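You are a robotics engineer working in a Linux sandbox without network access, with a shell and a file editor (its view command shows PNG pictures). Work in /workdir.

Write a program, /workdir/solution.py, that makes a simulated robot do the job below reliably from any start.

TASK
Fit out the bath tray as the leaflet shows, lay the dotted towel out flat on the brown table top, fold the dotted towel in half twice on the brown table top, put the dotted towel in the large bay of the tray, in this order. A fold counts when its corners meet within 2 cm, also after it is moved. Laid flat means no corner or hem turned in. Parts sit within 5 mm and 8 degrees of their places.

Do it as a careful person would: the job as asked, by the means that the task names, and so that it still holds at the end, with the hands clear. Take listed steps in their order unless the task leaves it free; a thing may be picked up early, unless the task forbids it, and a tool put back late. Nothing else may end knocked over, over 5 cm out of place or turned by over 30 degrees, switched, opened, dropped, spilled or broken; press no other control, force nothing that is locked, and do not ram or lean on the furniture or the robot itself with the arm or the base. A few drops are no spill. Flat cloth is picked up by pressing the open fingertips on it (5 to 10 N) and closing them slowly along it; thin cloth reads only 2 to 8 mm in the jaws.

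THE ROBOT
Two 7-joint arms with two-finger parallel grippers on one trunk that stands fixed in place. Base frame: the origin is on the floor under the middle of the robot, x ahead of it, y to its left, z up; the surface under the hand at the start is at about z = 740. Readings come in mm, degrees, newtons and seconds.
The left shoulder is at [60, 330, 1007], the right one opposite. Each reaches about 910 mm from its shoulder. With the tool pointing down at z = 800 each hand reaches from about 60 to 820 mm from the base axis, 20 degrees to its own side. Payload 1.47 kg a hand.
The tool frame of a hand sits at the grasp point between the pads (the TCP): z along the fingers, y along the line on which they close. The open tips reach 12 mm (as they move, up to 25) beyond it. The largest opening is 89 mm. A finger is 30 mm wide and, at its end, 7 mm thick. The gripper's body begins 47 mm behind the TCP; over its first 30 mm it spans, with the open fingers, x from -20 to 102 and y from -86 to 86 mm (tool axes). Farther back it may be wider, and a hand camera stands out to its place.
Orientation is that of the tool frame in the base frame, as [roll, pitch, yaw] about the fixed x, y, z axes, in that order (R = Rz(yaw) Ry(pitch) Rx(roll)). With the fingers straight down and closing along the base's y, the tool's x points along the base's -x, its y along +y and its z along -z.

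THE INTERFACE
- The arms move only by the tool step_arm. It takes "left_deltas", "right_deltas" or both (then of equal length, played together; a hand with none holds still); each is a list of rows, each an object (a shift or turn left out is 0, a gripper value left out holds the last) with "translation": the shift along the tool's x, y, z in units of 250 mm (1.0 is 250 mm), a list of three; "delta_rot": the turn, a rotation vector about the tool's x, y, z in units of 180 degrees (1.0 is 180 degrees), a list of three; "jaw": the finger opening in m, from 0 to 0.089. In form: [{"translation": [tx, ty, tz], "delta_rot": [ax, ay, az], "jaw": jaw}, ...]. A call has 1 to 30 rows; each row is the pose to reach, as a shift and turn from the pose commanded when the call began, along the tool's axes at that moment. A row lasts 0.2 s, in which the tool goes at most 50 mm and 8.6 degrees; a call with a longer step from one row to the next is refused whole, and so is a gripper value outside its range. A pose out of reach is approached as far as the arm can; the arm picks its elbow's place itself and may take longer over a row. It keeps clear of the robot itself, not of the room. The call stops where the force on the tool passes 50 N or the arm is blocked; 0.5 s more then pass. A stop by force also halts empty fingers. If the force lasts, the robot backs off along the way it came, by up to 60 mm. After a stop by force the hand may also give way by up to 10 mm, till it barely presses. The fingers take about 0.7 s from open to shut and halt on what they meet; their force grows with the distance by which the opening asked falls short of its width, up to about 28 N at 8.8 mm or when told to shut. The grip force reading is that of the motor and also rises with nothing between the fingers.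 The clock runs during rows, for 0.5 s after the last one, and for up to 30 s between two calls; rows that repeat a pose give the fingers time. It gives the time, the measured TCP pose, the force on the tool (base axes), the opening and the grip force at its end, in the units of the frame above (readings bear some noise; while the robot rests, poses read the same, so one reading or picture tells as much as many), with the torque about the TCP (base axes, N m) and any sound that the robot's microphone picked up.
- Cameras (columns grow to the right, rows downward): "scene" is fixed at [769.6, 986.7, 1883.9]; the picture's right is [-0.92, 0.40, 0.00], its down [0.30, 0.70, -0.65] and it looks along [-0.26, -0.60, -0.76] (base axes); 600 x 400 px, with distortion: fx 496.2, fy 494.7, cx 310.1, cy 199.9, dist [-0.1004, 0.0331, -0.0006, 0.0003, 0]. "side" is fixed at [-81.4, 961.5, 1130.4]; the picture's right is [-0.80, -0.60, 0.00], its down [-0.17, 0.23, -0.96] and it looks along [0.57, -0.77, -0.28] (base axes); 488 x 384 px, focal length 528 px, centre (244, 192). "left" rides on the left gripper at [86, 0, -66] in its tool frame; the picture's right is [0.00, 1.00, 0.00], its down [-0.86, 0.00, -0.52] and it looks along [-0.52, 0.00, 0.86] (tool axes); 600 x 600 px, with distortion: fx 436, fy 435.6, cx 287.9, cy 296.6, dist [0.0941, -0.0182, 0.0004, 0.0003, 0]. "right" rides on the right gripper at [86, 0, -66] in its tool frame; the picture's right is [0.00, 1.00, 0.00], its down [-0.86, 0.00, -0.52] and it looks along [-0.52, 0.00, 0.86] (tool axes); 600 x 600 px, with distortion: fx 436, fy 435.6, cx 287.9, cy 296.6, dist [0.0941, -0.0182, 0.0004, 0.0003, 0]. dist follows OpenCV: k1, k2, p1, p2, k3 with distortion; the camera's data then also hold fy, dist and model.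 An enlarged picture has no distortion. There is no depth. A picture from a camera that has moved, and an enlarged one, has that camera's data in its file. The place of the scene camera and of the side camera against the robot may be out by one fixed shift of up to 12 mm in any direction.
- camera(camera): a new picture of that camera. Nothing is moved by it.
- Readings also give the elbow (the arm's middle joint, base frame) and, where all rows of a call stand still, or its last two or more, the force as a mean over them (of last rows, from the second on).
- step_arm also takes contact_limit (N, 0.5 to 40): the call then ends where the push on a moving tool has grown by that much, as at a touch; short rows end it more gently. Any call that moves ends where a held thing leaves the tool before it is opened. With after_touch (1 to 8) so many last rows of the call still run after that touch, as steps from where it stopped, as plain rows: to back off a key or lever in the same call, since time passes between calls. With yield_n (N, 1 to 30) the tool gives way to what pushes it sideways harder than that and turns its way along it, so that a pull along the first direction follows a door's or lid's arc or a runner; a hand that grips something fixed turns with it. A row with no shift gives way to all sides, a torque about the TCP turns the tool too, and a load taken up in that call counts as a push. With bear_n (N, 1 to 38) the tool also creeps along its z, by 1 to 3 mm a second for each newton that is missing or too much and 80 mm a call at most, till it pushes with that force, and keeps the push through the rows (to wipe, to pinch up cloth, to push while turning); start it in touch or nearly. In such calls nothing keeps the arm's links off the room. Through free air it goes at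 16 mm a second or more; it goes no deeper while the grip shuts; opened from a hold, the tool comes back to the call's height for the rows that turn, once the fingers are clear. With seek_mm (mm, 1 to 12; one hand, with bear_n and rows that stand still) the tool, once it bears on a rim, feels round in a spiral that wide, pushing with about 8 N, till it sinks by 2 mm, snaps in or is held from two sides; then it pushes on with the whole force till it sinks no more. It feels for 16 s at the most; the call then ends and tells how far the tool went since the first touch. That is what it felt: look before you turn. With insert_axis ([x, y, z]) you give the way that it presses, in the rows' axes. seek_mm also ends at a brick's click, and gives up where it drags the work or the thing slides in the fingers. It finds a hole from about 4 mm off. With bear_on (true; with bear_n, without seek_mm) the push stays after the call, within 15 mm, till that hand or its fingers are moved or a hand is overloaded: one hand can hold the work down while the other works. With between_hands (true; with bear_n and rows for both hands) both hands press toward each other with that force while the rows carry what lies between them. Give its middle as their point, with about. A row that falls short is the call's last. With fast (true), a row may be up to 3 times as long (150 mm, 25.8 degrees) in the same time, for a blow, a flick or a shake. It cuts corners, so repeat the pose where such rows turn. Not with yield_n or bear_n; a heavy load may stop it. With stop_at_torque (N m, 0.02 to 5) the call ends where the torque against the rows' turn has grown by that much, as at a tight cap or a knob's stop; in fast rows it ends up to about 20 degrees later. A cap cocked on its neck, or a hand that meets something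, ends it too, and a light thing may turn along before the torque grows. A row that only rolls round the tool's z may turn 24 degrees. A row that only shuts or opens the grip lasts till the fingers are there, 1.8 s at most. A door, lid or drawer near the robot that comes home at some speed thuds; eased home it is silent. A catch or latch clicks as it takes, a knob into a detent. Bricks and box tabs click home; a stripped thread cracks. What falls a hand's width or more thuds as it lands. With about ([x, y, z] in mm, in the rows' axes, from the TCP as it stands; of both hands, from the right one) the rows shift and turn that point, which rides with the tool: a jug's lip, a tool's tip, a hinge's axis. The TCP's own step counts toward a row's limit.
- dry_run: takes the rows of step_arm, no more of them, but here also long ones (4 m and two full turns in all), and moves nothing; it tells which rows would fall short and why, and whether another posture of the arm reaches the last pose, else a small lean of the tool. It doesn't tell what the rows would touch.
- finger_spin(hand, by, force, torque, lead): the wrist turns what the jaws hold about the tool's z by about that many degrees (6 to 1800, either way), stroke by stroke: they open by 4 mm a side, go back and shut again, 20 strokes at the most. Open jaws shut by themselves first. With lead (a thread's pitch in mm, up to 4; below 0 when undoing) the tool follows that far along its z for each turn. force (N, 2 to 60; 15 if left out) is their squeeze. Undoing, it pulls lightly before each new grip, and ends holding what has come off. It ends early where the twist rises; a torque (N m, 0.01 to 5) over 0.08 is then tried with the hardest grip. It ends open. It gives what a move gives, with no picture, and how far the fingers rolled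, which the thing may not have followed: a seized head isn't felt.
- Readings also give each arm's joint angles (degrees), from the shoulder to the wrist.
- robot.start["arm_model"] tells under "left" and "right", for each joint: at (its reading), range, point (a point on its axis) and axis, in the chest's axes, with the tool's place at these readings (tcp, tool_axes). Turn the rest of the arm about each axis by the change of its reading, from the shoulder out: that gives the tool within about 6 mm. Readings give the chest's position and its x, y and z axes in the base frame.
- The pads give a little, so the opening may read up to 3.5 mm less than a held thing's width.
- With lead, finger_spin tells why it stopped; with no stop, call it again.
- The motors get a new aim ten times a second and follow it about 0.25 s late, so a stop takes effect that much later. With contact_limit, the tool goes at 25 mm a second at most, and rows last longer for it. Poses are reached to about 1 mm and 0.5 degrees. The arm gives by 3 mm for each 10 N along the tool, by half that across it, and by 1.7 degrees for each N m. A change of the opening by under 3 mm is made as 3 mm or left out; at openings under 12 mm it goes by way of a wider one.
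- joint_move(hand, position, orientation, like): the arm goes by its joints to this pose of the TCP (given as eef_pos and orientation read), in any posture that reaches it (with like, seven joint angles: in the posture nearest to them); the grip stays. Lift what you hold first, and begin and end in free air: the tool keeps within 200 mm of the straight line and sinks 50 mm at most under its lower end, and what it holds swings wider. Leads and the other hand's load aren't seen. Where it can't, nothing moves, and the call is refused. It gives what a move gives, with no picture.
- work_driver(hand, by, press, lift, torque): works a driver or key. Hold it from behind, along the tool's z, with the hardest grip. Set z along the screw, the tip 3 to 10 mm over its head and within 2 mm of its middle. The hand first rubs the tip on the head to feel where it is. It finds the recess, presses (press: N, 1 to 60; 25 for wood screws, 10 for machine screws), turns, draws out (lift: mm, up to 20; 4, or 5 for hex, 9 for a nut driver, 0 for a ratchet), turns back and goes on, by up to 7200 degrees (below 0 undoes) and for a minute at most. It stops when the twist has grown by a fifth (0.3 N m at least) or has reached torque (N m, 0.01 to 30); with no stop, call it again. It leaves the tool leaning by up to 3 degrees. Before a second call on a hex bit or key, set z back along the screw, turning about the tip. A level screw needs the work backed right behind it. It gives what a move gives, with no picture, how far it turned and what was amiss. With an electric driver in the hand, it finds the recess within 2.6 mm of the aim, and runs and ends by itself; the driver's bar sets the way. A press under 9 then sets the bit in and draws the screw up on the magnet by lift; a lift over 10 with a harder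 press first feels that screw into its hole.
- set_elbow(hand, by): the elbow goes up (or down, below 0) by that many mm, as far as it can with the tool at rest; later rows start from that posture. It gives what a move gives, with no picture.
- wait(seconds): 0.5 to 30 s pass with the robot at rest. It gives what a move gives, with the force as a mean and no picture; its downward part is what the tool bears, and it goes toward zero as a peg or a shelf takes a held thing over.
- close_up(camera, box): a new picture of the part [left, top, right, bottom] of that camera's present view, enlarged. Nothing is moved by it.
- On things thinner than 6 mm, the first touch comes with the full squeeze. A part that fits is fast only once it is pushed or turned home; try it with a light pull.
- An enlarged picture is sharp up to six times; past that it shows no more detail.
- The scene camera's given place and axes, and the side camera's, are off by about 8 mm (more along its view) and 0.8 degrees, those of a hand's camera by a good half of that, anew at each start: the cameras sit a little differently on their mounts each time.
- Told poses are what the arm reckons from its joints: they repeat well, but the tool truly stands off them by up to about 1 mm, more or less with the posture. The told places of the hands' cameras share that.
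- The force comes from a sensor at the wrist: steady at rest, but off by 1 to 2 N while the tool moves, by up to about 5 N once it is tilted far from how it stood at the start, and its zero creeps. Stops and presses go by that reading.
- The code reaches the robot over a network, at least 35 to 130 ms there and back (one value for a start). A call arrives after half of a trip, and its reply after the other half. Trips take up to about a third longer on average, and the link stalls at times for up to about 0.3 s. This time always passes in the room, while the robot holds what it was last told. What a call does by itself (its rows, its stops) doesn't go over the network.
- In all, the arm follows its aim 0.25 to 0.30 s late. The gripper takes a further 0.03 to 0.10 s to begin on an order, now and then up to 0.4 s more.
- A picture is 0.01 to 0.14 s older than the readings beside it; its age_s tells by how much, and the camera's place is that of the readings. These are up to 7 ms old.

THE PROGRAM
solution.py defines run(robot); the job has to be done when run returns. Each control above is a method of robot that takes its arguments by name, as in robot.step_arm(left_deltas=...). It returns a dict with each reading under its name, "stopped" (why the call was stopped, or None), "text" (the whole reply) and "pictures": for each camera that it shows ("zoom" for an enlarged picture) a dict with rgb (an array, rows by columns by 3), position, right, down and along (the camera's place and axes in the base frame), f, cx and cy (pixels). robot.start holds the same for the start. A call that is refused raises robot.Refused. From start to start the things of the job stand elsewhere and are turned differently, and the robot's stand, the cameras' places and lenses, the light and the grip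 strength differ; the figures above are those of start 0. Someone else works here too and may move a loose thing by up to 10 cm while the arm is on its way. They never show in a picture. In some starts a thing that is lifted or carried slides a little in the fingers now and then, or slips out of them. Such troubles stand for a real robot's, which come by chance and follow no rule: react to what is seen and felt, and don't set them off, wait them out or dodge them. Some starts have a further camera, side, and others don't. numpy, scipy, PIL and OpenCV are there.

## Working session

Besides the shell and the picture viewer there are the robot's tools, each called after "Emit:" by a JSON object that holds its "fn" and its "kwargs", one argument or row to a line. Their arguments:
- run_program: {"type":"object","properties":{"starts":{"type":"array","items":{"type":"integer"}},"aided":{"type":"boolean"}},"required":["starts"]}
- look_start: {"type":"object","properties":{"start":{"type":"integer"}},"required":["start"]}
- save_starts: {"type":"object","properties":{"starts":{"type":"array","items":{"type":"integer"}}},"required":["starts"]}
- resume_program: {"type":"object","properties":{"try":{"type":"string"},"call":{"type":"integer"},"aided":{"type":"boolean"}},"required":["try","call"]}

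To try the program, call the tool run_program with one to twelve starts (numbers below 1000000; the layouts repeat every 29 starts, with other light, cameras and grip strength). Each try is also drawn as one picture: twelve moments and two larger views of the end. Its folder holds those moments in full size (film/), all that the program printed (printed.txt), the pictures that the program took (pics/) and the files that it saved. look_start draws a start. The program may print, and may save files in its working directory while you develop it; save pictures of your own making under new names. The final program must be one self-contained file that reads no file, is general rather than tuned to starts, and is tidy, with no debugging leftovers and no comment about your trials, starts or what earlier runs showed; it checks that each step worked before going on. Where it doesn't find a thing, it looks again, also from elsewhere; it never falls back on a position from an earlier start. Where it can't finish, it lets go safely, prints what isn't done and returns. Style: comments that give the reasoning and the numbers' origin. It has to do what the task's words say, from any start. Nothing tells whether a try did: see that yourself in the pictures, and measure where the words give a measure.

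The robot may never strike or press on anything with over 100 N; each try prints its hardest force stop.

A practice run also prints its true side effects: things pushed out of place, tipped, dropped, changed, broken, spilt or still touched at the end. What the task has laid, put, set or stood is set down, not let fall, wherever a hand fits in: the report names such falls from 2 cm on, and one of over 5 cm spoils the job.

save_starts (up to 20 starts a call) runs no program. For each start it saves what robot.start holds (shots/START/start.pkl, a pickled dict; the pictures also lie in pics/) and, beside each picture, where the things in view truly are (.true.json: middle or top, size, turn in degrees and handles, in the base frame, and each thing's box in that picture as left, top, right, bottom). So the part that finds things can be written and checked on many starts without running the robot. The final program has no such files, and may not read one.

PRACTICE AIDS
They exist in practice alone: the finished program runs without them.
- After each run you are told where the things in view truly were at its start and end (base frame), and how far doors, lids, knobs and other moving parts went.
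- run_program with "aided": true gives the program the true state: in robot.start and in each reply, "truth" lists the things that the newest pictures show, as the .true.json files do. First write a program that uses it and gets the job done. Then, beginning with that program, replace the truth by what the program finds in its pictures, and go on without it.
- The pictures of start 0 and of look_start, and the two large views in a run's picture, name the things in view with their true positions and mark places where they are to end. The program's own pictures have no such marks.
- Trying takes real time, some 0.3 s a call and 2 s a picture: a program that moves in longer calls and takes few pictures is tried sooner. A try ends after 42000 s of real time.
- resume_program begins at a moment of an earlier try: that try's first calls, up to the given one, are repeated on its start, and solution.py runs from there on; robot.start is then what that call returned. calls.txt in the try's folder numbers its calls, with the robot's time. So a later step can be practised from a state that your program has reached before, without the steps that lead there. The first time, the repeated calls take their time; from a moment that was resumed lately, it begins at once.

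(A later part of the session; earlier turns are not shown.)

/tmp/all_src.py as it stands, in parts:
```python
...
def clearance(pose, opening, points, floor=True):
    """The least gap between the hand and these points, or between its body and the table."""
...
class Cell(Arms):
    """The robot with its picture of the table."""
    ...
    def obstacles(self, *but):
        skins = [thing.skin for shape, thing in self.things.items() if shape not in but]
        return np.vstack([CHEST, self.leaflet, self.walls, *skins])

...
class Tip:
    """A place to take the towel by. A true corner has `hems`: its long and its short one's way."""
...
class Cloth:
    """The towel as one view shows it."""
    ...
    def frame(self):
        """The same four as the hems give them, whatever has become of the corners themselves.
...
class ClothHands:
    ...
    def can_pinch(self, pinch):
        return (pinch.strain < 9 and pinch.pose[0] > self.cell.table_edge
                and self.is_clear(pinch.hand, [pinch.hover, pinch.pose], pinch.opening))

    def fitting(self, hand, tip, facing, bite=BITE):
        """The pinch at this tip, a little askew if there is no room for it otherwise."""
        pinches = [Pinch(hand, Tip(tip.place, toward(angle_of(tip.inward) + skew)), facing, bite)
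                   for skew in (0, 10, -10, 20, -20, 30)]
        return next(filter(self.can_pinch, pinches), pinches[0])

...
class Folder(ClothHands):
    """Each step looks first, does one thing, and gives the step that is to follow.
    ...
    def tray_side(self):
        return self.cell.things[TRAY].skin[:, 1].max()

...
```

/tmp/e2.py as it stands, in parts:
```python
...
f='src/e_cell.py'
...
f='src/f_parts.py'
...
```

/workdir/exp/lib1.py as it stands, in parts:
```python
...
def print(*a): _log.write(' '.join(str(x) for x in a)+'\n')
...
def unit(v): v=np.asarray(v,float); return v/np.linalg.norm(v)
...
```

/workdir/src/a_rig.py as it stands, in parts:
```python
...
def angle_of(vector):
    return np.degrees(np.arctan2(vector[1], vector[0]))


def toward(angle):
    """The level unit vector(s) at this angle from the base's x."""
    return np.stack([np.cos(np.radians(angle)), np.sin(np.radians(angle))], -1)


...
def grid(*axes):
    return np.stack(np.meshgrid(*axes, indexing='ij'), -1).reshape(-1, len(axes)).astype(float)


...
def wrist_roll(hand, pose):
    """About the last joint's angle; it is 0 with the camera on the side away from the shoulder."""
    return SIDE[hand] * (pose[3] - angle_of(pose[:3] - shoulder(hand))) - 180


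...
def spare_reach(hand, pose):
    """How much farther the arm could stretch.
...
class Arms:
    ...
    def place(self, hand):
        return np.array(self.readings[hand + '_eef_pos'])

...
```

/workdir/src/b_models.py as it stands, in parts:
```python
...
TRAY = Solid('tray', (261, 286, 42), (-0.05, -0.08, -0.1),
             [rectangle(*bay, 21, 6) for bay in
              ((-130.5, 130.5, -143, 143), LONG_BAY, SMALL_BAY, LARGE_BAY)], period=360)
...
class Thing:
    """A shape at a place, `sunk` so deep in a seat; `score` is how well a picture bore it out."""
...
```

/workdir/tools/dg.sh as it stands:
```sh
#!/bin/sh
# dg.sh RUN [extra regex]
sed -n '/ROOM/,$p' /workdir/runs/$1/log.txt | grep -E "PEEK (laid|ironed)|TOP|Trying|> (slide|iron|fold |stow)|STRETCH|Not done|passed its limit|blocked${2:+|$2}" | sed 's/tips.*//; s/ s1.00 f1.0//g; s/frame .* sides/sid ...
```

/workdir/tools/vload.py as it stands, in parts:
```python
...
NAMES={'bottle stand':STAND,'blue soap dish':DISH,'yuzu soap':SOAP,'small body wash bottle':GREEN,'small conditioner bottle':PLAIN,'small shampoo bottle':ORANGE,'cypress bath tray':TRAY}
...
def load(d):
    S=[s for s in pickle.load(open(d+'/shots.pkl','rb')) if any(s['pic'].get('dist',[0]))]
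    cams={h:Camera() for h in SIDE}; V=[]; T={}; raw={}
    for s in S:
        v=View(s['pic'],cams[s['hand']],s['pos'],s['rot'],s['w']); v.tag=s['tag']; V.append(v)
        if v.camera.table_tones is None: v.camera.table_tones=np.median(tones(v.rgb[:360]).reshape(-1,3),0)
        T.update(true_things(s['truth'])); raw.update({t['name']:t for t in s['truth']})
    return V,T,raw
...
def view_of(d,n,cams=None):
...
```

```bash
cd /workdir; for s in 145 148 153 171; do echo == $s; tools/dg.sh 035_start$s 'PEEK let'; done; sed -n '/> stow/,$p' runs/035_start149/log.txt | grep -v "^ \|confirm" | cut -c1-190 | tail -32
```

```text
== 145
[309] TOP v68 area 0.225 [[503,129,741|618,114,748|429,98,772|340,139,741]] top 807.0  sides [360,312,147,128] blunt [138,29,3,49] 
[327] STRETCHED 299.2 {right:2.2,left:3.3}
[330] laid [[335,226,741|601,288,740|612,122,748|602,-8,756]] top 781.0 
[334] let left [[335,226,741|600,280,741|605,112,746|601,-8,756]] top 778.0 
[336] TOP v74 area 0.425 [[335,226,741|600,280,741|605,112,746|601,-8,756]] top 778.0  sides [375,241,121,231] blunt [38,4,4,1] 
[344] STRETCHED 382.8 {right:2.2,left:1.5}
[348] laid [[605,372,748|306,390,741|314,-16,746|602,-4,754]] top 759.0 
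[352] let left [[633,372,741|310,387,741|311,-20,746|602,-6,755]] top 760.0 
[355] let right [[633,372,741|310,387,741|311,-20,746|620,-23,751]] top 755.0 
[359] TOP v80 area 1.009 [[633,372,741|310,387,741|311,-20,746|620,-23,751]] top 755.0  sides [318,317,405,410] blunt [1,2,7,5] 
[359] > fold
[375] laid [[349,369,752|324,394,741|311,-16,746|333,9,777]] top 777.0 
[379] let left [[311,380,751|324,394,741|311,-16,746|333,9,777]] top 777.0 
[383] let right [[311,380,751|324,394,741|309,-17,744|307,-12,752]] top 757.0 
[383] > iron 743.8 64.0
[390] ironed [[310,381,748|324,393,741|309,-18,742|306,-13,752]] top 757.0 
[393] TOP v89 area 0.520 [[310,381,748|324,393,741|309,-18,742|306,-13,752]] top 757.0  sides [160,164,411,414] blunt [2,8,1,2] 
[393] > fold
[420] Trying again: the right hand does not get hold of the towel.
[429] TOP v93 area 0.519 [[309,377,749|323,391,741|309,-18,742|306,-13,752]] top 757.0  sides [160,163,408,415] blunt [2,9,1,2] 
[429] > fold
== 148
[235] TOP v53 area 0.215 [[533,-10,742|641,-33,746|457,-79,747|397,-94,741]] top 795.0  sides [585,330,399,186] blunt [403,42,14,81] 
[252] STRETCHED 439.6 {right:2.5,left:2.9}
[255] laid [[395,209,741|654,343,752|493,57,741|630,-89,747]] top 774.0 
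[259] let left [[395,209,741|666,364,741|493,57,741|629,-89,747]] top 774.0 
[261] TOP v59 area 0.635 [[395,209,741|666,364,741|493,57,741|629,-89,747]] top 774.0  sides [288,356,375,353] blunt [16,2,150,52] 
[269] STRETCHED 361.9 {right:2.5,left:2.1}
[273] laid [[651,274,748|366,284,750|368,-123,743|669,-70,746]] top 762.0 
[277] let left [[673,296,744|366,284,750|368,-123,743|669,-70,746]] top 762.0 
[281] let right [[673,298,744|366,278,750|374,-128,743|685,-94,763]] top 763.0 
[286] TOP v65 area 1.020 [[673,298,744|366,278,750|374,-128,743|685,-94,763]] top 763.0  sides [326,322,416,408] blunt [0,21,12,5] 
[286] > iron {depth:82.7}
[291] ironed [[672,300,745|360,283,742|373,-126,743|683,-92,763]] top 763.0 
[291] > iron {depth:63.9}
[296] ironed [[672,300,745|360,283,742|373,-126,743|693,-105,756]] top 756.0 
[299] TOP v68 area 1.029 [[672,300,745|360,283,742|373,-126,743|693,-105,756]] top 756.0  sides [324,325,415,408] blunt [0,7,1,4] 
[299] > fold
[299] Trying again: the hands cannot take the towel where it lies.
[306] TOP v69 area 1.028 [[672,300,745|360,283,742|373,-126,743|693,-105,756]] top 756.0  sides [324,324,415,408] blunt [0,7,0,4] 
[306] > fold
[306] Trying again: the hands cannot take the towel where it lies.
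[313] TOP v70 area 1.026 [[672,300,745|360,283,742|373,-126,743|693,-105,756]] top 756.0  sides [323,325,414,407] blunt [0,8,1,5] 
[313] > iron {depth:55.3}
[318] ironed [[672,300,745|361,282,742|373,-126,743|693,-104,756]] top 756.0 
[320] TOP v72 area 1.028 [[672,300,745|361,282,742|373,-126,743|693,-104,756]] top 756.0  sides [324,323,413,408] blunt [0,7,1,5] 
[334] STRETCHED 362.8 {left:2.1,right:2.1}
[338] laid [[352,300,741|651,274,752|658,-81,760|348,-112,741]] top 764.0 
[342] let left [[352,300,741|670,296,747|658,-81,760|348,-112,741]] top 760.0 
[346] let right [[352,300,741|670,296,747|670,-111,743|348,-112,741]] top 747.0 
[350] TOP v79 area 1.028 [[352,300,741|670,296,747|670,-111,743|348,-112,741]] top 747.0  sides [322,324,412,413] blunt [6,2,2,4] 
[350] > fold
== 153
[203] TOP v46 area 0.233 [[627,72,741|716,4,750|524,58,756|457,75,741]] top 803.0  sides [509,299,326,145] blunt [319,17,8,50] 
[220] STRETCHED 440.1 {left:2.4,right:2.4}
[223] laid [[454,110,741|694,-66,763|494,207,741|704,366,753]] top 771.0 
[227] let left [[455,111,741|693,-66,764|497,208,741|706,378,749]] top 769.0 
[229] TOP v52 area 0.548 [[455,111,741|693,-66,764|497,208,741|706,378,749]] top 769.0  sides [187,150,304,481] blunt [3,2,16,22] 
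[239] STRETCHED 325.0 {right:2.4,left:1.7}
[243] laid [[449,-116,741|715,-56,761|700,261,741|422,293,741]] top 767.0 
[247] let left [[450,-116,741|715,-56,762|737,277,741|420,292,742]] top 767.0 
[250] let right [[449,-116,741|728,-52,754|737,277,741|420,292,742]] top 767.0 
[253] TOP v58 area 0.877 [[449,-116,741|728,-52,754|737,277,741|420,292,742]] top 767.0  sides [299,320,412,294] blunt [13,0,1,3] 
[255] TOP v59 area 0.874 [[449,-116,741|728,-52,754|737,277,741|420,292,742]] top 767.0  sides [300,320,411,291] blunt [13,1,2,4] 
[270] STRETCHED 347.7 {left:2.4,right:2.4}
[274] laid [[709,-64,748|412,-92,753|405,313,744|707,280,755]] top 767.0 
[278] let left [[709,-63,748|412,-92,753|405,313,744|721,300,749]] top 759.0 
[281] Trying again: the right hand fell short.
[290] TOP v65 area 1.010 [[727,-86,753|412,-91,754|405,313,744|721,300,749]] top 755.0  sides [322,326,408,401] blunt [1,0,4,9] 
[304] STRETCHED 337.1 {left:2.0,right:2.7}
[308] laid [[409,-115,741|708,-64,764|711,265,760|403,295,741]] top 764.0 
[312] let left [[409,-115,741|708,-63,764|721,296,741|403,295,741]] top 764.0 
[316] let right [[409,-115,741|730,-92,742|721,296,741|403,295,741]] top 749.0 
[320] TOP v72 area 1.012 [[409,-115,741|730,-92,742|721,296,741|403,295,741]] top 749.0  sides [321,323,414,402] blunt [2,3,9,4] 
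[320] > iron {depth:57.8}
[325] ironed [[409,-115,741|730,-97,741|721,296,741|403,295,741]] top 750.0 
[328] TOP v74 area 1.016 [[409,-115,741|730,-97,741|721,296,741|403,295,741]] top 750.0  sides [325,324,414,402] blunt [2,4,6,4] 
[328] > fold
== 171
[202] TOP v46 area 0.220 [[489,9,741|602,-13,752|402,-54,767|342,-68,741]] top 799.0  sides [782,310,524,137] blunt [542,29,11,39] 
[219] STRETCHED 438.4 {right:2.3,left:2.9}
[222] laid [[364,208,742|601,332,750|535,74,741|603,-84,741]] top 773.0 
[226] let left [[361,197,741|634,360,741|535,65,741|602,-85,741]] top 769.0 
[228] TOP v52 area 0.610 [[361,197,741|634,360,741|535,65,741|602,-85,741]] top 769.0  sides [414,335,383,109] blunt [33,2,4,20] 
[236] STRETCHED 356.8 {right:2.3,left:1.7}
[240] laid [[603,256,752|299,238,752|352,-165,748|586,-89,742]] top 766.0 
[244] let left [[611,265,751|299,238,752|352,-165,748|586,-89,742]] top 766.0 
[248] let right [[611,265,751|299,238,752|352,-165,748|666,-124,749]] top 752.0 
[255] TOP v59 area 0.995 [[611,265,751|299,238,752|352,-165,748|666,-124,747]] top 752.0  sides [323,323,410,394] blunt [1,1,6,2] 
[255] > slide
[266] TOP v60 area 1.014 [[611,276,746|297,236,752|352,-164,748|668,-134,741]] top 752.0  sides [320,322,408,416] blunt [1,0,3,0] 
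[266] > fold
[266] Trying again: the hands cannot take the towel where it lies.
[273] TOP v61 area 1.015 [[611,276,746|297,236,752|352,-164,748|668,-134,741]] top 752.0  sides [320,322,408,416] blunt [1,0,3,0] 
[273] > fold
[273] Trying again: the hands cannot take the towel where it lies.
[280] TOP v62 area 1.017 [[611,276,746|297,236,752|352,-164,748|668,-134,741]] top 752.0  sides [320,322,407,417] blunt [1,1,3,1] 
[280] > fold
[280] Trying again: the hands cannot take the towel where it lies.
[287] TOP v63 area 1.015 [[611,276,746|297,236,752|352,-164,748|668,-134,741]] top 752.0  sides [319,321,408,416] blunt [1,0,2,1] 
[301] STRETCHED 367.8 {left:2.3,right:2.0}
[305] laid [[300,285,741|602,266,760|607,-89,761|305,-130,742]] top 761.0 
[309] let left [[300,285,741|621,285,747|607,-89,761|305,-130,742]] top 761.0 
[314] let right [[301,284,741|621,284,748|626,-117,743|306,-131,742]] top 749.0 
[318] TOP v70 area 1.031 [[301,284,741|621,284,748|626,-117,743|306,-131,742]] top 749.0  sides [320,324,415,413] blunt [1,1,4,3] 
[318] > fold
[334] laid [[306,282,741|326,257,757|343,-117,761|314,-134,743]] top 767.0 
[337] let left [[306,281,741|311,267,753|344,-117,761|314,-135,743]] top 762.0 
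[340] let right [[306,281,741|311,267,753|319,-130,744|313,-134,741]] top 753.0 
[340] > iron 743.8 64.0
[347] ironed [[305,280,741|303,274,751|321,-129,743|315,-133,742]] top 751.0 
[350] TOP v79 area 0.520 [[305,280,741|303,274,751|321,-129,743|315,-133,742]] top 751.0  sides [159,161,414,416] blunt [3,1,2,1] 
[350] > fold
[338 686s 5528r] > stow
[339 688s 5541r]   . step_ l5 [410.4,-48.4,982.5,180.2,21.0,-0.2] F[0.5,0.6,0.6] w88.4 g0 q[37,-1,16,120,-22,50,66]
[340 688s 5543r]   look left view81
[340 688s 5543r] TOP view81 area 0.269 [[401,-150,741],[397,-143,748],[402,-153,754],[418,-141,757]] open 0.27 top 758.0  frame [[391,-155],[414,55],[561,-162],[574,43]] sides [170,160,211,2
[341 692s 5564r]   . step_ l14 [380.8,540.7,1019.6,260.6,0.0,-0.3] F[0.2,0.3,-0.4] w88.4 g0 q[0,-21,-29,126,-10,72,56]
[342 694s 5576r]   . joint l0 [380.5,540.4,1019.6,260.5,0.2,-0.1] F[0.0,-0.1,-0.2] w88.4 g0 q[-33,-18,0,127,0,71,47]
[343 697s 5592r]   . step_ r12 [646.7,-339.4,979.1,-195.0,0.1,0.2] F[0.6,-0.1,-0.7] w88.8 g0 q[2,23,-4,85,2,72,13]
[344 697s 5594r]   look right view82
[344 697s 5594r]   recheck True <tray [576.0,-398.8,761.0] y0.3 t0.0 s-1.00> true[574.0,-399.0,761.0] y0.0 t0
[344 697s 5594r] > take right:[<pt 476,-158 a85 s1.00 f1.0>,1] 70
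[345 701s 5611r]   . step_ r7 [478.3,-135.4,903.4,-185.0,0.2,-0.3] F[0.2,-0.1,-1.0] w88.8 g0 q[17,3,8,125,-1,52,31]
[346 701s 5613r]   look right view83
[346 701s 5613r] > close_on right:[<pt 476,-158 a85 s1.00 f1.0>,1] 70
[347 702s 5621r]   . step_ r3 [476.9,-133.2,783.7,-184.9,-0.2,0.2] F[-0.2,-0.4,-1.0] w69.9 g0 q[18,16,7,130,-3,34,32]
[348 704s 5660r]   . step_ r7 [478.2,-132.4,762.5,-184.9,0.2,-0.0] F[-0.1,-0.7,0.9] w69.9 g0 q[18,20,7,130,-4,30,34]
[348 704s 5660r]   . stopped: stopped in row 7 (right hand): the force on the tool changed by as much as was asked; the 
[349 706s 5692r]   . step_ r1 [477.6,-134.1,766.8,-185.3,-0.1,2.3] F[0.1,-0.2,-1.1] w69.9 g0 q[16,18,8,131,-1,30,30]
[350 708s 5735r]   . step_ r3 [478.1,-134.0,760.9,-184.8,0.2,2.7] F[0.2,-0.3,0.3] w69.9 g1 q[16,19,8,132,-1,28,29]
[350 708s 5735r]   . stopped: stopped in row 3 (right hand): the force on the tool changed by as much as was asked; the 
[351 712s 5935r]   . step_ r16 [482.3,-102.2,767.6,-185.3,0.5,6.7] F[-0.3,-2.1,5.3] w11.1 g20 q[15,20,12,130,4,27,28]
[352 713s 5978r]   . step_ r2 [480.3,-86.2,784.9,-184.7,0.3,-0.3] F[-0.1,-0.1,-0.4] w6.3 g10 q[23,20,8,125,-5,36,39]
[352 713s 5978r] PINCHED {right:6.3}
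[353 713s 5981r]   look right view84
[353 713s 5981r] PEEK held [[429,-127,758],[415,-121,766],[419,-119,784],[423,-96,796]] open 0.22 top 802.0 
[354 720s 6227r]   . step_ r30 [729.3,-428.7,977.5,-269.8,2.0,-0.3] F[0.0,0.1,-1.3] w5.9 g10 q[-3,45,-11,51,8,83,78]
[355 722s 6347r] Traceback (most recent call last):
RuntimeError: dev time limit

[355 722s 6347r] END
```

```bash
cd /workdir; for s in 147 155 158 161 167; do echo == $s; tools/dg.sh 035_start$s 'PEEK let'; done
```

```text
== 147
[533] TOP v169 area 0.235 [[408,62,741|503,31,752|308,-28,781|230,4,741]] top 798.0  sides [382,297,236,126] blunt [205,48,7,16] 
[552] STRETCHED 440.6 {right:12.4,left:2.3}
[555] laid [[283,302,746|531,435,773|371,168,741|537,9,748]] top 773.0 
[559] let left [[287,302,745|562,465,741|372,165,741|537,9,748]] top 765.0 
[561] TOP v175 area 0.602 [[287,302,745|562,465,741|372,165,741|537,9,748]] top 765.0  sides [285,343,387,343] blunt [18,3,158,24] 
[569] STRETCHED 352.9 {right:12.4,left:2.1}
[573] laid [[529,362,764|242,368,747|265,-41,745|530,-3,751]] top 764.0 
[577] let left [[560,384,741|246,369,747|266,-39,745|530,-2,751]] top 764.0 
[581] let right [[560,384,741|246,369,747|266,-39,745|545,-7,748]] top 758.0 
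[585] TOP v181 area 1.006 [[560,384,741|246,369,747|266,-39,745|545,-7,748]] top 758.0  sides [313,320,409,411] blunt [2,1,18,3] 
[585] > iron {depth:75.4}
    _iron(self, edges, *a, **k); [self.cell.look(h) for h in list(edges)[-1:]]; print('ironed', _tw())
== 155
[188] TOP v44 area 0.238 [[433,-50,741|547,-91,749|334,-64,766|267,-65,741]] top 803.0  sides [520,434,341,136] blunt [310,192,1,37] 
[206] STRETCHED 440.4 {left:2.4,right:2.0}
[209] laid [[373,-27,753|539,-173,741|297,132,741|562,266,748]] top 773.0 
[213] let left [[373,-27,753|539,-173,741|297,132,741|565,285,741]] top 772.0 
[215] TOP v50 area 0.577 [[373,-27,753|539,-172,741|297,132,741|565,285,741]] top 772.0  sides [157,289,274,501] blunt [1,1,50,44] 
[223] STRETCHED 367.6 {right:2.0,left:2.0}
[227] laid [[273,-191,750|564,-147,742|555,202,747|271,210,749]] top 757.0 
[231] let left [[273,-191,750|564,-147,742|579,222,744|271,210,749]] top 757.0 
[234] let right [[273,-191,750|575,-166,759|579,222,744|271,210,749]] top 759.0 
[239] TOP v56 area 1.017 [[273,-191,750|575,-166,759|579,222,744|271,210,749]] top 759.0  sides [325,324,414,406] blunt [1,10,21,5] 
[239] > iron {depth:60.9}
[244] ironed [[273,-191,750|575,-166,759|579,222,744|268,211,743]] top 759.0 
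[244] > iron {depth:81.0}
[249] ironed [[276,-193,750|591,-180,752|579,222,744|268,210,745]] top 752.0 
[252] TOP v59 area 1.023 [[276,-193,750|591,-180,752|579,222,744|268,210,745]] top 752.0  sides [325,322,412,406] blunt [1,5,5,5] 
[252] > fold
[252] Trying again: the hands cannot take the towel where it lies.
[259] TOP v60 area 1.021 [[276,-193,750|591,-180,752|579,222,744|268,210,745]] top 752.0  sides [325,322,411,407] blunt [1,5,5,5] 
[259] > fold
[259] Trying again: the hands cannot take the towel where it lies.
[267] TOP v61 area 1.021 [[276,-193,750|591,-180,752|579,222,744|268,210,745]] top 752.0  sides [325,322,411,407] blunt [1,5,5,5] 
[267] > fold
[267] Trying again: the hands cannot take the towel where it lies.
[276] TOP v62 area 1.023 [[276,-193,750|591,-180,752|579,222,744|268,210,745]] top 752.0  sides [325,322,412,406] blunt [1,5,5,5] 
[291] STRETCHED 345.9 {left:2.0,right:2.0}
[295] laid [[549,-173,762|265,-194,742|260,214,741|552,184,770]] top 770.0 
[299] let left [[550,-173,762|266,-195,742|260,214,741|577,207,747]] top 762.0 
[304] let right [[587,-192,741|269,-195,741|260,213,741|577,207,747]] top 747.0 
[308] TOP v69 area 1.016 [[587,-192,741|269,-195,741|260,213,741|577,207,747]] top 747.0  sides [325,326,415,400] blunt [8,1,4,6] 
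[308] > iron {depth:55.7}
[313] ironed [[587,-192,741|268,-195,742|260,213,741|577,207,747]] top 747.0 
[316] TOP v71 area 1.015 [[587,-192,741|268,-195,742|260,213,741|577,207,747]] top 747.0  sides [324,326,414,400] blunt [5,1,4,5] 
[316] > slide
[327] TOP v72 area 1.028 [[588,-198,741|268,-195,741|260,212,741|576,213,747]] top 747.0  sides [323,324,412,415] blunt [8,1,3,5] 
[327] > iron {depth:56.0}
[333] ironed [[588,-198,741|266,-196,741|260,212,741|576,213,747]] top 747.0 
[336] TOP v74 area 1.030 [[588,-198,741|266,-196,741|260,212,741|576,213,747]] top 747.0  sides [325,325,411,415] blunt [7,1,3,6] 
[336] > fold
[336] Trying again: the hands cannot take the towel where it lies.
[343] TOP v75 area 1.029 [[588,-198,741|266,-196,741|260,212,741|576,213,747]] top 747.0  sides [325,325,412,415] blunt [7,1,2,6] 
[343] > fold
[343] Trying again: the hands cannot take the towel where it lies.
[351] TOP v76 area 1.031 [[588,-198,741|266,-196,741|260,212,741|576,213,747]] top 747.0  sides [325,325,411,416] blunt [6,1,3,5] 
[366] STRETCHED 337.4 {left:2.0,right:2.4}
[370] laid [[254,-200,743|557,-166,754|557,168,746|265,211,742]] top 759.0 
    _let_go(self, hand, *a); self.cell.look(hand); print('let', hand, _tw())
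== 158
[279] TOP v65 area 0.213 [[624,-74,741|692,-156,756|509,-42,750|454,-7,742]] top 800.0  sides [396,301,171,113] blunt [172,45,5,22] 
[296] STRETCHED 438.8 {left:2.8,right:4.0}
[299] laid [[542,-51,741|715,-192,742|483,65,741|715,252,751]] top 773.0 
[303] let left [[542,-53,741|715,-192,742|479,61,741|725,254,743]] top 773.0 
[305] TOP v71 area 0.525 [[542,-53,741|715,-192,742|479,61,741|725,254,743]] top 773.0  sides [289,341,325,290] blunt [8,2,149,55] 
[313] STRETCHED 306.2 {right:4.0,left:1.6}
[316] laid [[574,-265,741|715,-190,742|712,121,747|507,130,748]] top 778.0 
[320] let left [[574,-265,741|715,-189,742|718,154,741|507,130,748]] top 778.0 
[324] let right [[572,-268,741|713,-232,755|731,142,741|507,128,748]] top 778.0 
[327] TOP v77 area 0.611 [[572,-268,741|713,-232,755|731,142,741|507,128,748]] top 778.0  sides [173,234,416,361] blunt [6,12,23,1] 
[343] STRETCHED 321.6 {right:4.4,left:2.0}
[347] laid [[509,-191,746|721,-170,758|712,144,747|422,120,748]] top 775.0 
[351] let left [[509,-191,746|721,-169,758|734,162,742|422,120,748]] top 776.0 
[355] let right [[510,-195,748|739,-214,748|733,162,744|422,119,748]] top 774.0 
[359] TOP v84 area 0.796 [[510,-195,748|739,-214,748|733,162,744|422,119,748]] top 774.0  sides [231,326,374,363] blunt [0,12,4,3] 
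[361] TOP v85 area 0.796 [[510,-195,748|739,-214,748|733,162,744|422,119,748]] top 774.0  sides [230,326,373,361] blunt [0,12,2,3] 
[377] STRETCHED 333.9 {left:2.0,right:2.4}
[381] laid [[467,-141,741|728,-160,773|711,157,757|418,168,748]] top 773.0 
    _let_go(self, hand, *a); self.cell.look(hand); print('let', hand, _tw())
== 161
[202] TOP v47 area 0.229 [[486,4,744|555,-59,754|359,4,756|300,46,741]] top 799.0  sides [319,292,190,127] blunt [139,22,0,37] 
[219] STRETCHED 439.6 {left:2.1,right:1.6}
[222] laid [[331,114,741|565,-43,768|336,245,746|581,383,747]] top 774.0 
[226] let left [[331,114,741|564,-43,769|337,245,746|581,403,741]] top 773.0 
[228] TOP v53 area 0.545 [[331,114,741|564,-43,769|337,245,746|581,403,741]] top 773.0  sides [266,111,314,494] blunt [1,2,46,20] 
[236] STRETCHED 366.3 {right:1.6,left:1.6}
[240] laid [[250,-58,741|557,-50,761|565,315,757|265,353,760]] top 761.0 
[244] let left [[250,-58,741|557,-49,761|577,345,745|265,353,759]] top 761.0 
[247] let right [[250,-58,741|572,-58,753|577,345,745|265,353,759]] top 759.0 
[252] TOP v59 area 1.014 [[250,-58,741|572,-58,753|577,345,745|265,353,759]] top 759.0  sides [324,321,416,404] blunt [1,6,1,0] 
[252] > fold
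[252] Trying again: the hands cannot take the towel where it lies.
[260] TOP v60 area 1.014 [[250,-58,741|572,-58,753|577,345,745|265,353,759]] top 759.0  sides [324,321,416,404] blunt [1,6,0,1] 
[260] > fold
[260] Trying again: the hands cannot take the towel where it lies.
[269] TOP v61 area 1.014 [[250,-58,741|572,-58,753|577,345,745|265,353,759]] top 759.0  sides [324,321,416,404] blunt [1,6,1,0] 
[269] > fold
[269] Trying again: the hands cannot take the towel where it lies.
[278] TOP v62 area 1.019 [[250,-58,741|572,-58,753|577,345,745|265,353,759]] top 759.0  sides [325,321,416,406] blunt [1,6,1,0] 
[295] STRETCHED 380.7 {right:1.6,left:2.1}
[299] laid [[564,-41,747|265,-70,741|264,345,741|562,333,768]] top 768.0 
[303] let left [[564,-41,747|268,-76,741|267,339,741|592,341,743]] top 755.0 
[306] let right [[586,-58,746|268,-76,741|267,339,741|592,341,743]] top 748.0 
[311] TOP v69 area 1.016 [[586,-58,746|268,-76,741|267,339,741|592,341,743]] top 748.0  sides [317,325,415,412] blunt [0,1,8,0] 
[311] > iron {depth:56.5}
[316] ironed [[589,-62,746|268,-76,741|267,339,741|592,341,743]] top 750.0 
[319] TOP v71 area 1.018 [[589,-62,746|268,-76,741|267,339,741|592,341,743]] top 750.0  sides [319,326,415,412] blunt [0,2,5,1] 
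[319] > fold
[319] Trying again: the hands cannot take the towel where it lies.
[327] TOP v72 area 1.017 [[589,-62,746|268,-76,741|267,339,741|592,341,743]] top 750.0  sides [319,326,415,412] blunt [0,1,5,0] 
[327] > fold
[327] Trying again: the hands cannot take the towel where it lies.
[336] TOP v73 area 1.019 [[589,-62,746|268,-76,741|267,339,741|592,341,743]] top 750.0  sides [319,326,415,413] blunt [0,1,5,1] 
[336] > fold
[336] Trying again: the hands cannot take the towel where it lies.
[345] TOP v74 area 1.019 [[589,-62,746|268,-76,741|267,339,741|592,341,743]] top 750.0  sides [320,326,415,413] blunt [0,1,5,1] 
[359]   . stopped: stopped in row 12 (left hand): the force on the tool passed its limit at 55 N (the reading
[362] STRETCHED 367.1 {right:2.3,left:1.6}
[366] laid [[262,-71,741|561,-43,752|561,320,747|255,339,744]] top 764.0 
[370] let left [[262,-71,741|561,-43,752|581,337,745|255,339,744]] top 764.0 
[373] let right [[262,-71,741|571,-55,753|581,337,745|255,339,744]] top 753.0 
[378] TOP v81 area 1.027 [[262,-71,741|571,-55,753|581,337,745|255,339,744]] top 753.0  sides [322,323,415,411] blunt [3,0,11,3] 
[378] > iron {depth:61.5}
[379] ironed [[262,-71,741|571,-55,753|581,337,745|255,339,744]] top 753.0 
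[381] TOP v83 area 1.027 [[262,-71,741|571,-55,753|581,337,745|255,339,744]] top 753.0  sides [322,323,415,411] blunt [3,0,11,3] 
[381] > iron {depth:62.1}
[382] ironed [[262,-71,741|571,-55,753|581,337,745|255,339,744]] top 753.0 
[384] TOP v85 area 1.027 [[262,-71,741|571,-55,753|581,337,745|255,339,744]] top 753.0  sides [322,323,415,411] blunt [4,1,11,3] 
[400] STRETCHED 440.3 {left:11.2,right:2.1}
[403] laid [[559,-46,751|335,-67,767|418,154,746|221,-56,713]] top 781.0 
    _let_go(self, hand, *a); self.cell.look(hand); print('let', hand, _tw())
== 167
[212] TOP v50 area 0.227 [[629,-132,741|741,-152,752|527,-165,761|445,-146,742]] top 801.0  sides [356,260,208,126] blunt [167,11,5,14] 
[237] STRETCHED 305.0 {right:2.9,left:3.2}
[240] laid [[460,93,742|646,142,741|712,-4,765|695,-127,751]] top 772.0 
[244] let left [[461,92,742|645,138,741|712,-20,747|695,-127,752]] top 785.0 
[249] let right [[461,92,742|645,138,741|712,-20,747|691,-152,743]] top 785.0 
[254] TOP v59 area 0.525 [[461,92,742|645,138,741|712,-20,747|691,-152,743]] top 785.0  sides [243,303,376,240] blunt [43,1,2,62] 
[272] STRETCHED 273.6 {right:2.1,left:3.6}
[275] laid [[700,-125,746|694,119,744|637,64,742|537,103,741]] top 792.0 
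[279] let left [[700,-125,746|684,111,747|640,57,742|539,97,741]] top 797.0 
[281] TOP v65 area 0.212 [[700,-125,746|684,111,747|640,57,742|539,97,741]] top 797.0  sides [12,195,285,210] blunt [6,42,12,1] 
[289] STRETCHED 338.6 {right:1.5,left:2.9}
[293] laid [[700,-122,747|487,-173,741|405,230,741|694,214,747]] top 767.0 
[297] let left [[699,-123,747|487,-173,741|411,230,741|710,200,760]] top 767.0 
[302] let right [[709,-135,746|487,-173,741|411,230,741|714,201,759]] top 769.0 
[306] TOP v71 area 0.797 [[709,-135,746|487,-173,741|411,230,741|714,201,759]] top 769.0  sides [161,325,409,371] blunt [4,1,1,24] 
[308] TOP v72 area 0.797 [[709,-135,746|487,-173,741|411,230,741|714,201,759]] top 769.0  sides [155,325,409,375] blunt [4,1,1,24] 
[322] STRETCHED 345.5 {left:2.1,right:2.5}
[326] laid [[401,-162,741|697,-124,748|696,220,748|412,237,745]] top 760.0 
[330] let left [[401,-162,741|697,-124,748|722,241,744|412,237,744]] top 758.0 
[334] let right [[401,-162,741|714,-147,750|722,241,744|412,237,744]] top 752.0 
[337] TOP v79 area 1.001 [[401,-162,741|714,-147,750|722,241,744|412,237,744]] top 752.0  sides [325,322,412,397] blunt [0,12,14,5] 
[337] > iron {depth:63.4}
[342] ironed [[401,-162,741|714,-147,750|722,241,744|411,239,741]] top 750.0 
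[342] > iron {depth:68.4}
    _iron(self, edges, *a, **k); [self.cell.look(h) for h in list(edges)[-1:]]; print('ironed', _tw())
```

```bash
cd /workdir; cat >> tools/vload.py <<'EOF'
def cell_of(run):
    """a Cell (without a robot) with the state saved by that run"""
    s=pickle.load(open(f'/workdir/runs/{run}/state.pkl','rb')); by={k.name:k for k in NAMES.values()}
    class R: start={}
    c=Cell(R()); c.things={by[n]:Thing(by[n],*v) for n,v in s['things'].items()}; c.leaflet,c.heap,c.table_edge=s['leaflet'],s['heap'],s['edge']
    for h,(m,t) in s['cams'].items(): c.cameras[h].mount,c.cameras[h].table_tones=m,t
    back,side=c.table_edge+700,c.things[TRAY].centre[1]-370
    c.walls=np.vstack([grid([back],np.arange(side,800,40),range(740,1400,40)),grid(np.arange(100,back,40),[side],range(740,1400,40))])
    return c
EOF
sed -n 20,40p tools/vload.py | head -14; cat > /tmp/a.py <<'EOF'
exec(open('/workdir/tools/vload.py').read()); np.set_printoptions(suppress=True,precision=0)
for s,n,k in ((148,68,1),(154,71,2),(155,59,1),(155,74,1),(161,59,1),(161,71,1),(171,60,1)):
    run=f'035_start{s}'; c=cell_of(run); F=Folder(c); v=view_of(run,n); v=v[0] if isinstance(v,tuple) else v
    cl=Cloth(v,F.corner+[-160,205],330); fr=cl.frame()
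    print(s,'corner',F.corner,'edge',round(c.table_edge),'tray side',round(F.tray_side()),'frame',[f.place.round().tolist() for f in fr],'leaflet',c.leaflet[0,:2],c.leaflet[29,:2])
    if k==1: P=[('right',fr[2],1,36),('left',fr[3],-1,36)]
    else:
        right,left=fr[0].place,fr[1].place; along,across=unit(right-left),toward(angle_of(right-left)+90); P=[('right',fr[1],1,44),('left',Tip(left+140*across,along),-1,38)]
    for a in P:
        p=F.fitting(*a); print('   ',a[0],F.can_pinch(p),'strain %.0f'%p.strain,p.pose,'leaflet gap %.0f %.0f'%tuple(clearance(q,p.opening,c.leaflet,False) for q in (p.pose,p.hover)),'all %.0f'%clearance(p.pose,p.opening,c.obstacles()),'spare %.0f roll %.0f'%(spare_reach(a[0],p.pose),wrist_roll(a[0],p.pose)))
EOF
python3 /tmp/a.py
```

```text
    cv2.drawContours(im,[c*scale for c in cs],-1,(255,0,255),1)
    for t in things:
        for p in view.project(t.world(visible_edges(view,t)[:,:3])):
            cv2.circle(im,tuple(int(round(k)) for k in (p+.5)*scale-.5),1,(255,0,0),-1)
    return im
def tile(ims,cols,f,w=None):
    if w: ims=[cv2.resize(i,(w,w*i.shape[0]//i.shape[1]),interpolation=cv2.INTER_AREA) for i in ims]
    H=max(i.shape[0] for i in ims); W=max(i.shape[1] for i in ims)
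    ims=[np.pad(i,((0,H-i.shape[0]),(0,W-i.shape[1]),(0,0))) for i in ims]
    while len(ims)%cols: ims.append(ims[0]*0)
    Image.fromarray(np.vstack([np.hstack(ims[k:k+cols]) for k in range(0,len(ims),cols)])).save(f)
BY={k.name:k for k in NAMES.values()}
def view_of(d,n,cams=None):
    s=pickle.load(open(f'/workdir/runs/{d}/views/{n}.pkl','rb'))
148 corner [ 677. -112.] edge 346 tray side -207 frame [[373.0, -126.0], [353.0, 288.0], [696.0, -111.0], [678.0, 297.0]] leaflet [ 760. -383.] [694.  35.]
    right False strain 0 [ 686. -102.  764. -132.    0.    0.] leaflet gap 0 44 all 0 spare 58 roll -28
    left True strain 0 [669. 287. 764. 138.   0.   0.] leaflet gap 151 161 all 41 spare 114 roll -38
154 corner [723. -91.] edge 398 tray side -156 frame [[406.0, -69.0], [424.0, 344.0], [563.0, -75.0], [582.0, 336.0]] leaflet [ 718. -325.] [762.  97.]
    right False strain 10 [434. 328. 767.  38.   5.   9.] leaflet gap 335 384 all 38 spare 10 roll -158
    left True strain 0 [564. 324. 764. 177.   0.   0.] leaflet gap 227 275 all 41 spare 221 roll -2
155 corner [ 581. -191.] edge 250 tray side -256 frame [[273.0, -196.0], [265.0, 216.0], [598.0, -190.0], [587.0, 217.0]] leaflet [ 619. -344.] [607.  80.]
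    right False strain 0 [ 588. -181.  764. -134.    0.    0.] leaflet gap 0 46 all 0 spare 176 roll -30
    left True strain 0 [578. 207. 764. 136.   0.   0.] leaflet gap 34 82 all 34 spare 193 roll -30
155 corner [ 581. -191.] edge 250 tray side -256 frame [[266.0, -201.0], [259.0, 210.0], [591.0, -199.0], [584.0, 216.0]] leaflet [ 619. -344.] [607.  80.]
    right False strain 0 [ 582. -190.  764. -134.    0.    0.] leaflet gap 0 53 all 0 spare 185 roll -31
    left True strain 0 [575. 207. 764. 136.   0.   0.] leaflet gap 34 84 all 34 spare 196 roll -31
161 corner [585. -71.] edge 242 tray side -156 frame [[252.0, -57.0], [257.0, 359.0], [577.0, -58.0], [578.0, 346.0]] leaflet [ 641. -311.] [575. 107.]
    right False strain 0 [ 568.  -49.  764. -136.    0.    0.] leaflet gap 0 45 all 0 spare 145 roll -15
    left True strain 0 [569. 337. 764. 134.   0.   0.] leaflet gap 124 132 all 41 spare 216 roll -46
161 corner [585. -71.] edge 242 tray side -156 frame [[270.0, -74.0], [268.0, 340.0], [589.0, -70.0], [593.0, 343.0]] leaflet [ 641. -311.] [575. 107.]
    right False strain 0 [ 580.  -60.  764. -135.    0.    0.] leaflet gap 0 37 all 0 spare 139 roll -18
    left True strain 0 [584. 333. 764. 135.   0.   0.] leaflet gap 119 123 all 41 spare 201 roll -45
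171 corner [ 625. -122.] edge 294 tray side -207 frame [[353.0, -165.0], [296.0, 239.0], [671.0, -136.0], [615.0, 276.0]] leaflet [ 777. -388.] [645.  16.]
    right False strain 0 [ 661. -128.  764. -128.    0.    0.] leaflet gap 0 42 all 0 spare 91 roll -34
    left True strain 0 [607. 266. 764. 142.   0.   0.] leaflet gap 145 150 all 41 spare 174 roll -31
```

```bash
cd /workdir; sed -n '/^\[393 /,/^\[421 /p' runs/035_start145/log.txt | sed 's/ q\[.*//; s/ [0-9]*r\]/]/' | grep -v "TOP\|stopped" | cut -c1-150 | head -44; sed -n '/^\[296 /,/^\[318 /p' runs/035_start149/log.txt | sed 's/ q\[.*//; s/ [0-9]*r\]/]/' | grep -v "TOP\|stopped" | cut -c1-150; cat tools/vs.py tools/fv.py
```

```text
[393 818s]   look left view89
[393 818s] > fold [right:[<pt 308,392 a-56 s1.00 f1.0>,1] 54,left:[<pt 448,391 a-91 s1.00 f1.0>,-1] 48] [[303.7,-15.7],[448.7,-17.1]] 2
[393 818s] > take right:[<pt 308,392 a-56 s1.00 f1.0>,1] 54 left:[<pt 448,391 a-91 s1.00 f1.0>,-1] 48
[394 821s]   . set_e l0 [313.5,180.8,1080.0,180.0,20.9,0.1] F[-1.0,0.1,0.5] w88.8 g0
[395 825s]   . step_ l13 [378.9,619.4,1020.4,252.7,0.2,0.0] F[-0.4,-0.3,-0.1] w88.8 g0
[396 826s]   . joint l0 [378.9,618.9,1020.5,252.7,0.2,0.0] F[-0.6,0.1,0.1] w88.8 g0
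[397 832s]   . step_ r21 [317.2,372.6,909.3,34.2,4.4,11.4] F[0.4,1.0,0.1] w88.8 g0
[398 832s]   look right view90
[398 832s] > close_on right:[<pt 308,392 a-56 s1.00 f1.0>,1] 54
[399 833s]   . step_ r3 [315.1,374.5,785.0,34.6,2.5,7.4] F[0.1,0.9,-0.3] w54.0 g0
[400 835s]   . step_ r6 [316.6,375.4,768.7,34.5,2.6,7.5] F[0.1,1.0,1.5] w54.0 g0
[401 837s]   . step_ r2 [313.5,374.5,767.5,34.5,4.9,4.3] F[0.2,0.6,0.2] w54.0 g0
[402 838s]   . step_ r2 [314.5,373.6,768.0,34.2,5.3,4.2] F[0.8,0.2,0.0] w54.0 g0
[403 839s]   . step_ r14 [313.9,374.1,767.2,34.3,5.3,4.2] F[0.1,0.7,0.3] w54.0 g0
[404 840s]   . step_ r3 [338.9,343.6,790.2,34.2,1.8,3.6] F[0.1,0.6,0.3] w54.0 g0
[404 840s] PINCHED {right:54.0}
[405 842s]   . step_ r3 [315.2,373.8,907.9,34.5,3.8,11.4] F[0.1,0.5,0.2] w88.8 g0
[406 842s]   look right view91
[406 842s] > close_on right:[<pt 308,392 a-56 s1.00 f1.0>,1] 54
[407 844s]   . step_ r3 [316.5,374.9,785.4,34.5,2.6,7.5] F[0.0,0.5,0.2] w54.0 g0
[408 846s]   . step_ r7 [316.4,374.9,768.8,34.5,2.7,7.4] F[0.1,0.9,1.1] w54.0 g0
[409 847s]   . step_ r2 [315.2,374.3,769.0,34.3,5.3,4.3] F[0.0,0.8,-0.1] w54.0 g0
[410 848s]   . step_ r3 [313.6,372.8,768.0,34.2,5.6,3.7] F[-0.1,0.6,0.2] w54.0 g0
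[411 849s]   . step_ r14 [313.8,372.3,767.9,34.2,5.6,3.5] F[0.2,1.0,0.0] w54.0 g0
[412 850s]   . step_ r3 [338.2,343.6,788.8,34.6,1.6,3.8] F[0.1,0.6,-0.2] w54.0 g0
[412 850s] PINCHED {right:54.0}
[413 852s]   . step_ r3 [316.0,374.4,907.1,34.5,4.4,10.9] F[0.1,0.8,0.0] w88.8 g0
[414 852s]   look right view92
[414 852s] > close_on right:[<pt 308,392 a-56 s1.00 f1.0>,1] 54
[415 854s]   . step_ r3 [315.2,374.5,785.2,34.4,2.6,7.7] F[-0.4,0.8,-0.5] w54.0 g0
[416 855s]   . step_ r6 [317.0,375.5,769.0,34.4,2.7,7.8] F[0.2,0.7,1.4] w54.0 g0
[417 857s]   . step_ r2 [314.7,373.5,769.4,34.4,4.8,4.4] F[0.5,0.3,0.1] w54.0 g0
[418 858s]   . step_ r3 [314.4,373.1,770.3,34.3,4.7,4.3] F[0.2,0.6,-0.1] w54.0 g0
[419 859s]   . step_ r14 [314.4,373.1,769.9,34.3,5.2,4.1] F[0.0,0.8,-0.1] w54.0 g0
[420 861s]   . step_ r3 [338.8,344.3,789.5,34.3,1.4,3.6] F[0.1,0.7,0.2] w54.0 g0
[420 861s] PINCHED {right:54.0}
[420 861s] Trying again: the right hand does not get hold of the towel.
[420 861s] > recover
[421 862s]   . step_ r1 [338.8,344.1,789.1,34.2,1.4,3.6] F[0.1,0.7,0.1] w30.0 g0
[296 604s]   look left view72
[296 604s] > fold [right:[<pt 408,259 a-46 s1.00 f1.0>,1] 54,left:[<pt 548,256 a-91 s1.00 f1.0>,-1] 48] [[397.7,-146.8],[542.6,-150.5]] 2
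[296 604s] > take right:[<pt 408,259 a-46 s1.00 f1.0>,1] 54 left:[<pt 548,256 a-91 s1.00 f1.0>,-1] 48
[297 608s]   . step_ l13 [378.5,540.3,1020.3,251.4,-0.2,-0.2] F[0.1,-0.1,0.1] w88.8 g0
[298 611s]   . joint l0 [378.3,540.1,1020.4,251.5,-0.2,-0.3] F[0.3,0.3,0.0] w88.8 g0
[299 616s]   . step_ r19 [422.6,246.2,902.8,35.9,-0.1,-0.2] F[0.4,-0.7,-0.2] w88.4 g0
[300 616s]   look right view73
[300 616s] > close_on right:[<pt 408,259 a-46 s1.00 f1.0>,1] 54
[301 618s]   . step_ r3 [419.0,247.2,784.6,35.9,-0.2,-0.3] F[0.5,-0.5,-0.5] w53.6 g0
[302 620s]   . step_ r7 [420.1,247.1,764.9,35.9,0.3,-0.0] F[0.5,-0.3,0.7] w53.6 g0
[303 621s]   . step_ r1 [419.4,246.6,769.3,36.4,1.1,-1.3] F[0.5,-0.4,-0.9] w53.6 g0
[304 622s]   . step_ r3 [419.1,249.0,764.1,35.9,0.9,-1.4] F[0.8,-0.3,0.8] w53.6 g0
[305 626s]   . step_ r14 [434.2,227.1,766.9,36.3,3.4,-4.1] F[-0.3,0.9,3.7] w3.7 g6
[306 627s]   . step_ r2 [442.9,214.6,785.4,32.9,0.1,-0.3] F[0.6,-0.5,-0.8] w3.7 g5
[306 627s] PINCHED {right:3.7}
[307 628s]   . step_ r3 [443.1,206.0,788.8,32.9,-0.1,20.7] F[0.3,-0.1,-0.6] w3.3 g5
[308 632s]   . step_ l10 [548.0,242.5,904.4,178.6,-0.1,0.0] F[0.3,0.1,-0.2] w88.8 g0
[309 632s]   look left view74
[309 632s] > close_on left:[<pt 548,256 a-91 s1.00 f1.0>,-1] 48
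[310 633s]   . step_ r1 [443.2,202.9,788.4,32.8,-0.2,26.8] F[0.5,-0.6,-0.6] w3.3 g5
[311 634s]   . step_ l3 [547.2,241.1,785.2,178.5,-0.1,0.0] F[0.0,0.6,-0.5] w48.5 g0
[312 636s]   . step_ l7 [548.7,242.5,765.2,178.5,-0.0,-0.1] F[0.2,0.2,1.2] w48.5 g0
[313 640s]   . step_ l13 [548.1,220.5,766.5,178.6,0.5,-4.3] F[-0.5,2.4,7.0] w7.0 g8
[314 641s]   . step_ l2 [545.6,205.8,784.4,178.4,-0.3,0.0] F[1.2,1.7,-1.4] w4.4 g2
[314 641s] PINCHED {left:4.4}
[315 641s]   look right view75
[315 641s] PEEK held [[407,-150,741],[402,-142,748],[440,209,773],[449,216,772]] open 0.45 top 788.0 
[316 646s]   . step_ l23 [542.4,-109.0,777.0,179.8,-0.2,-12.1] F[-2.4,-0.2,0.4] w4.4 g2
[317 646s]   look right view76
[318 646s]   look left view77
#!/usr/bin/env python3
"""vs.py cols w run n n n [run n n ...] : raw hand views"""
exec(open('/workdir/tools/vload.py').read())
os.system("rm -f /tmp/v/a.png"); ims=[]; a,b=(int(k) for k in os.environ.get('CROP','60,500').split(','))
for t in sys.argv[3:]:
    if 'start' in t: d=t; continue
    v=view_of(d,int(t)); im=v.rgb.astype(np.uint8)[a:b,300-(b-a)//2:300+(b-a)//2].copy(); cv2.putText(im,f'{d[9:]} v{t} {v.s["hand"][0]}',(5,20),0,.6,(0,255,0),2); ims.append(im)
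tile(ims,int(sys.argv[1]),'/tmp/v/a.png',int(sys.argv[2]))
#!/usr/bin/env python3
"""fv.py cols w R run n n [run n ..]: rectified top views round the towel (x up, y left), true corners marked"""
exec(open('/workdir/tools/vload.py').read())
cols,W,R=map(int,sys.argv[1:4]); ims=[]
for t in sys.argv[4:]:
    if 'start' in t: d=t; continue
    if t[0]=='R': R=int(t[1:]); continue
    v=view_of(d,int(t)); tw=v.raw.get('dotted towel'); c=np.array(tw['centre'][:2]) if tw else np.array([float(k) for k in os.environ['C'].split(',')])
    g=np.linspace(R,-R,W); X,Y=np.meshgrid(g+c[0],g+c[1],indexing='ij'); z=float(os.environ.get('Z',745))
    P=v.project(np.stack([X.ravel(),Y.ravel(),np.full(W*W,z)],1)).reshape(W,W,2).astype(np.float32)
    im=cv2.remap(v.rgb.astype(np.uint8),P[...,0],P[...,1],cv2.INTER_CUBIC)
    if tw:
        for k,p in enumerate(tw['own_corners']):
            q=(int((c[1]+R-p[1])/(2*R)*W),int((c[0]+R-p[0])/(2*R)*W)); cv2.circle(im,q,2,(255,0,0),-1); cv2.putText(im,str(k),(q[0]+3,q[1]-3),0,.4,(255,0,0),1)
    cv2.putText(im,f'{d[9:]} v{t}',(3,14),0,.5,(0,255,0),1); ims.append(im)
tile(ims,cols,'/tmp/v/a.png')
```

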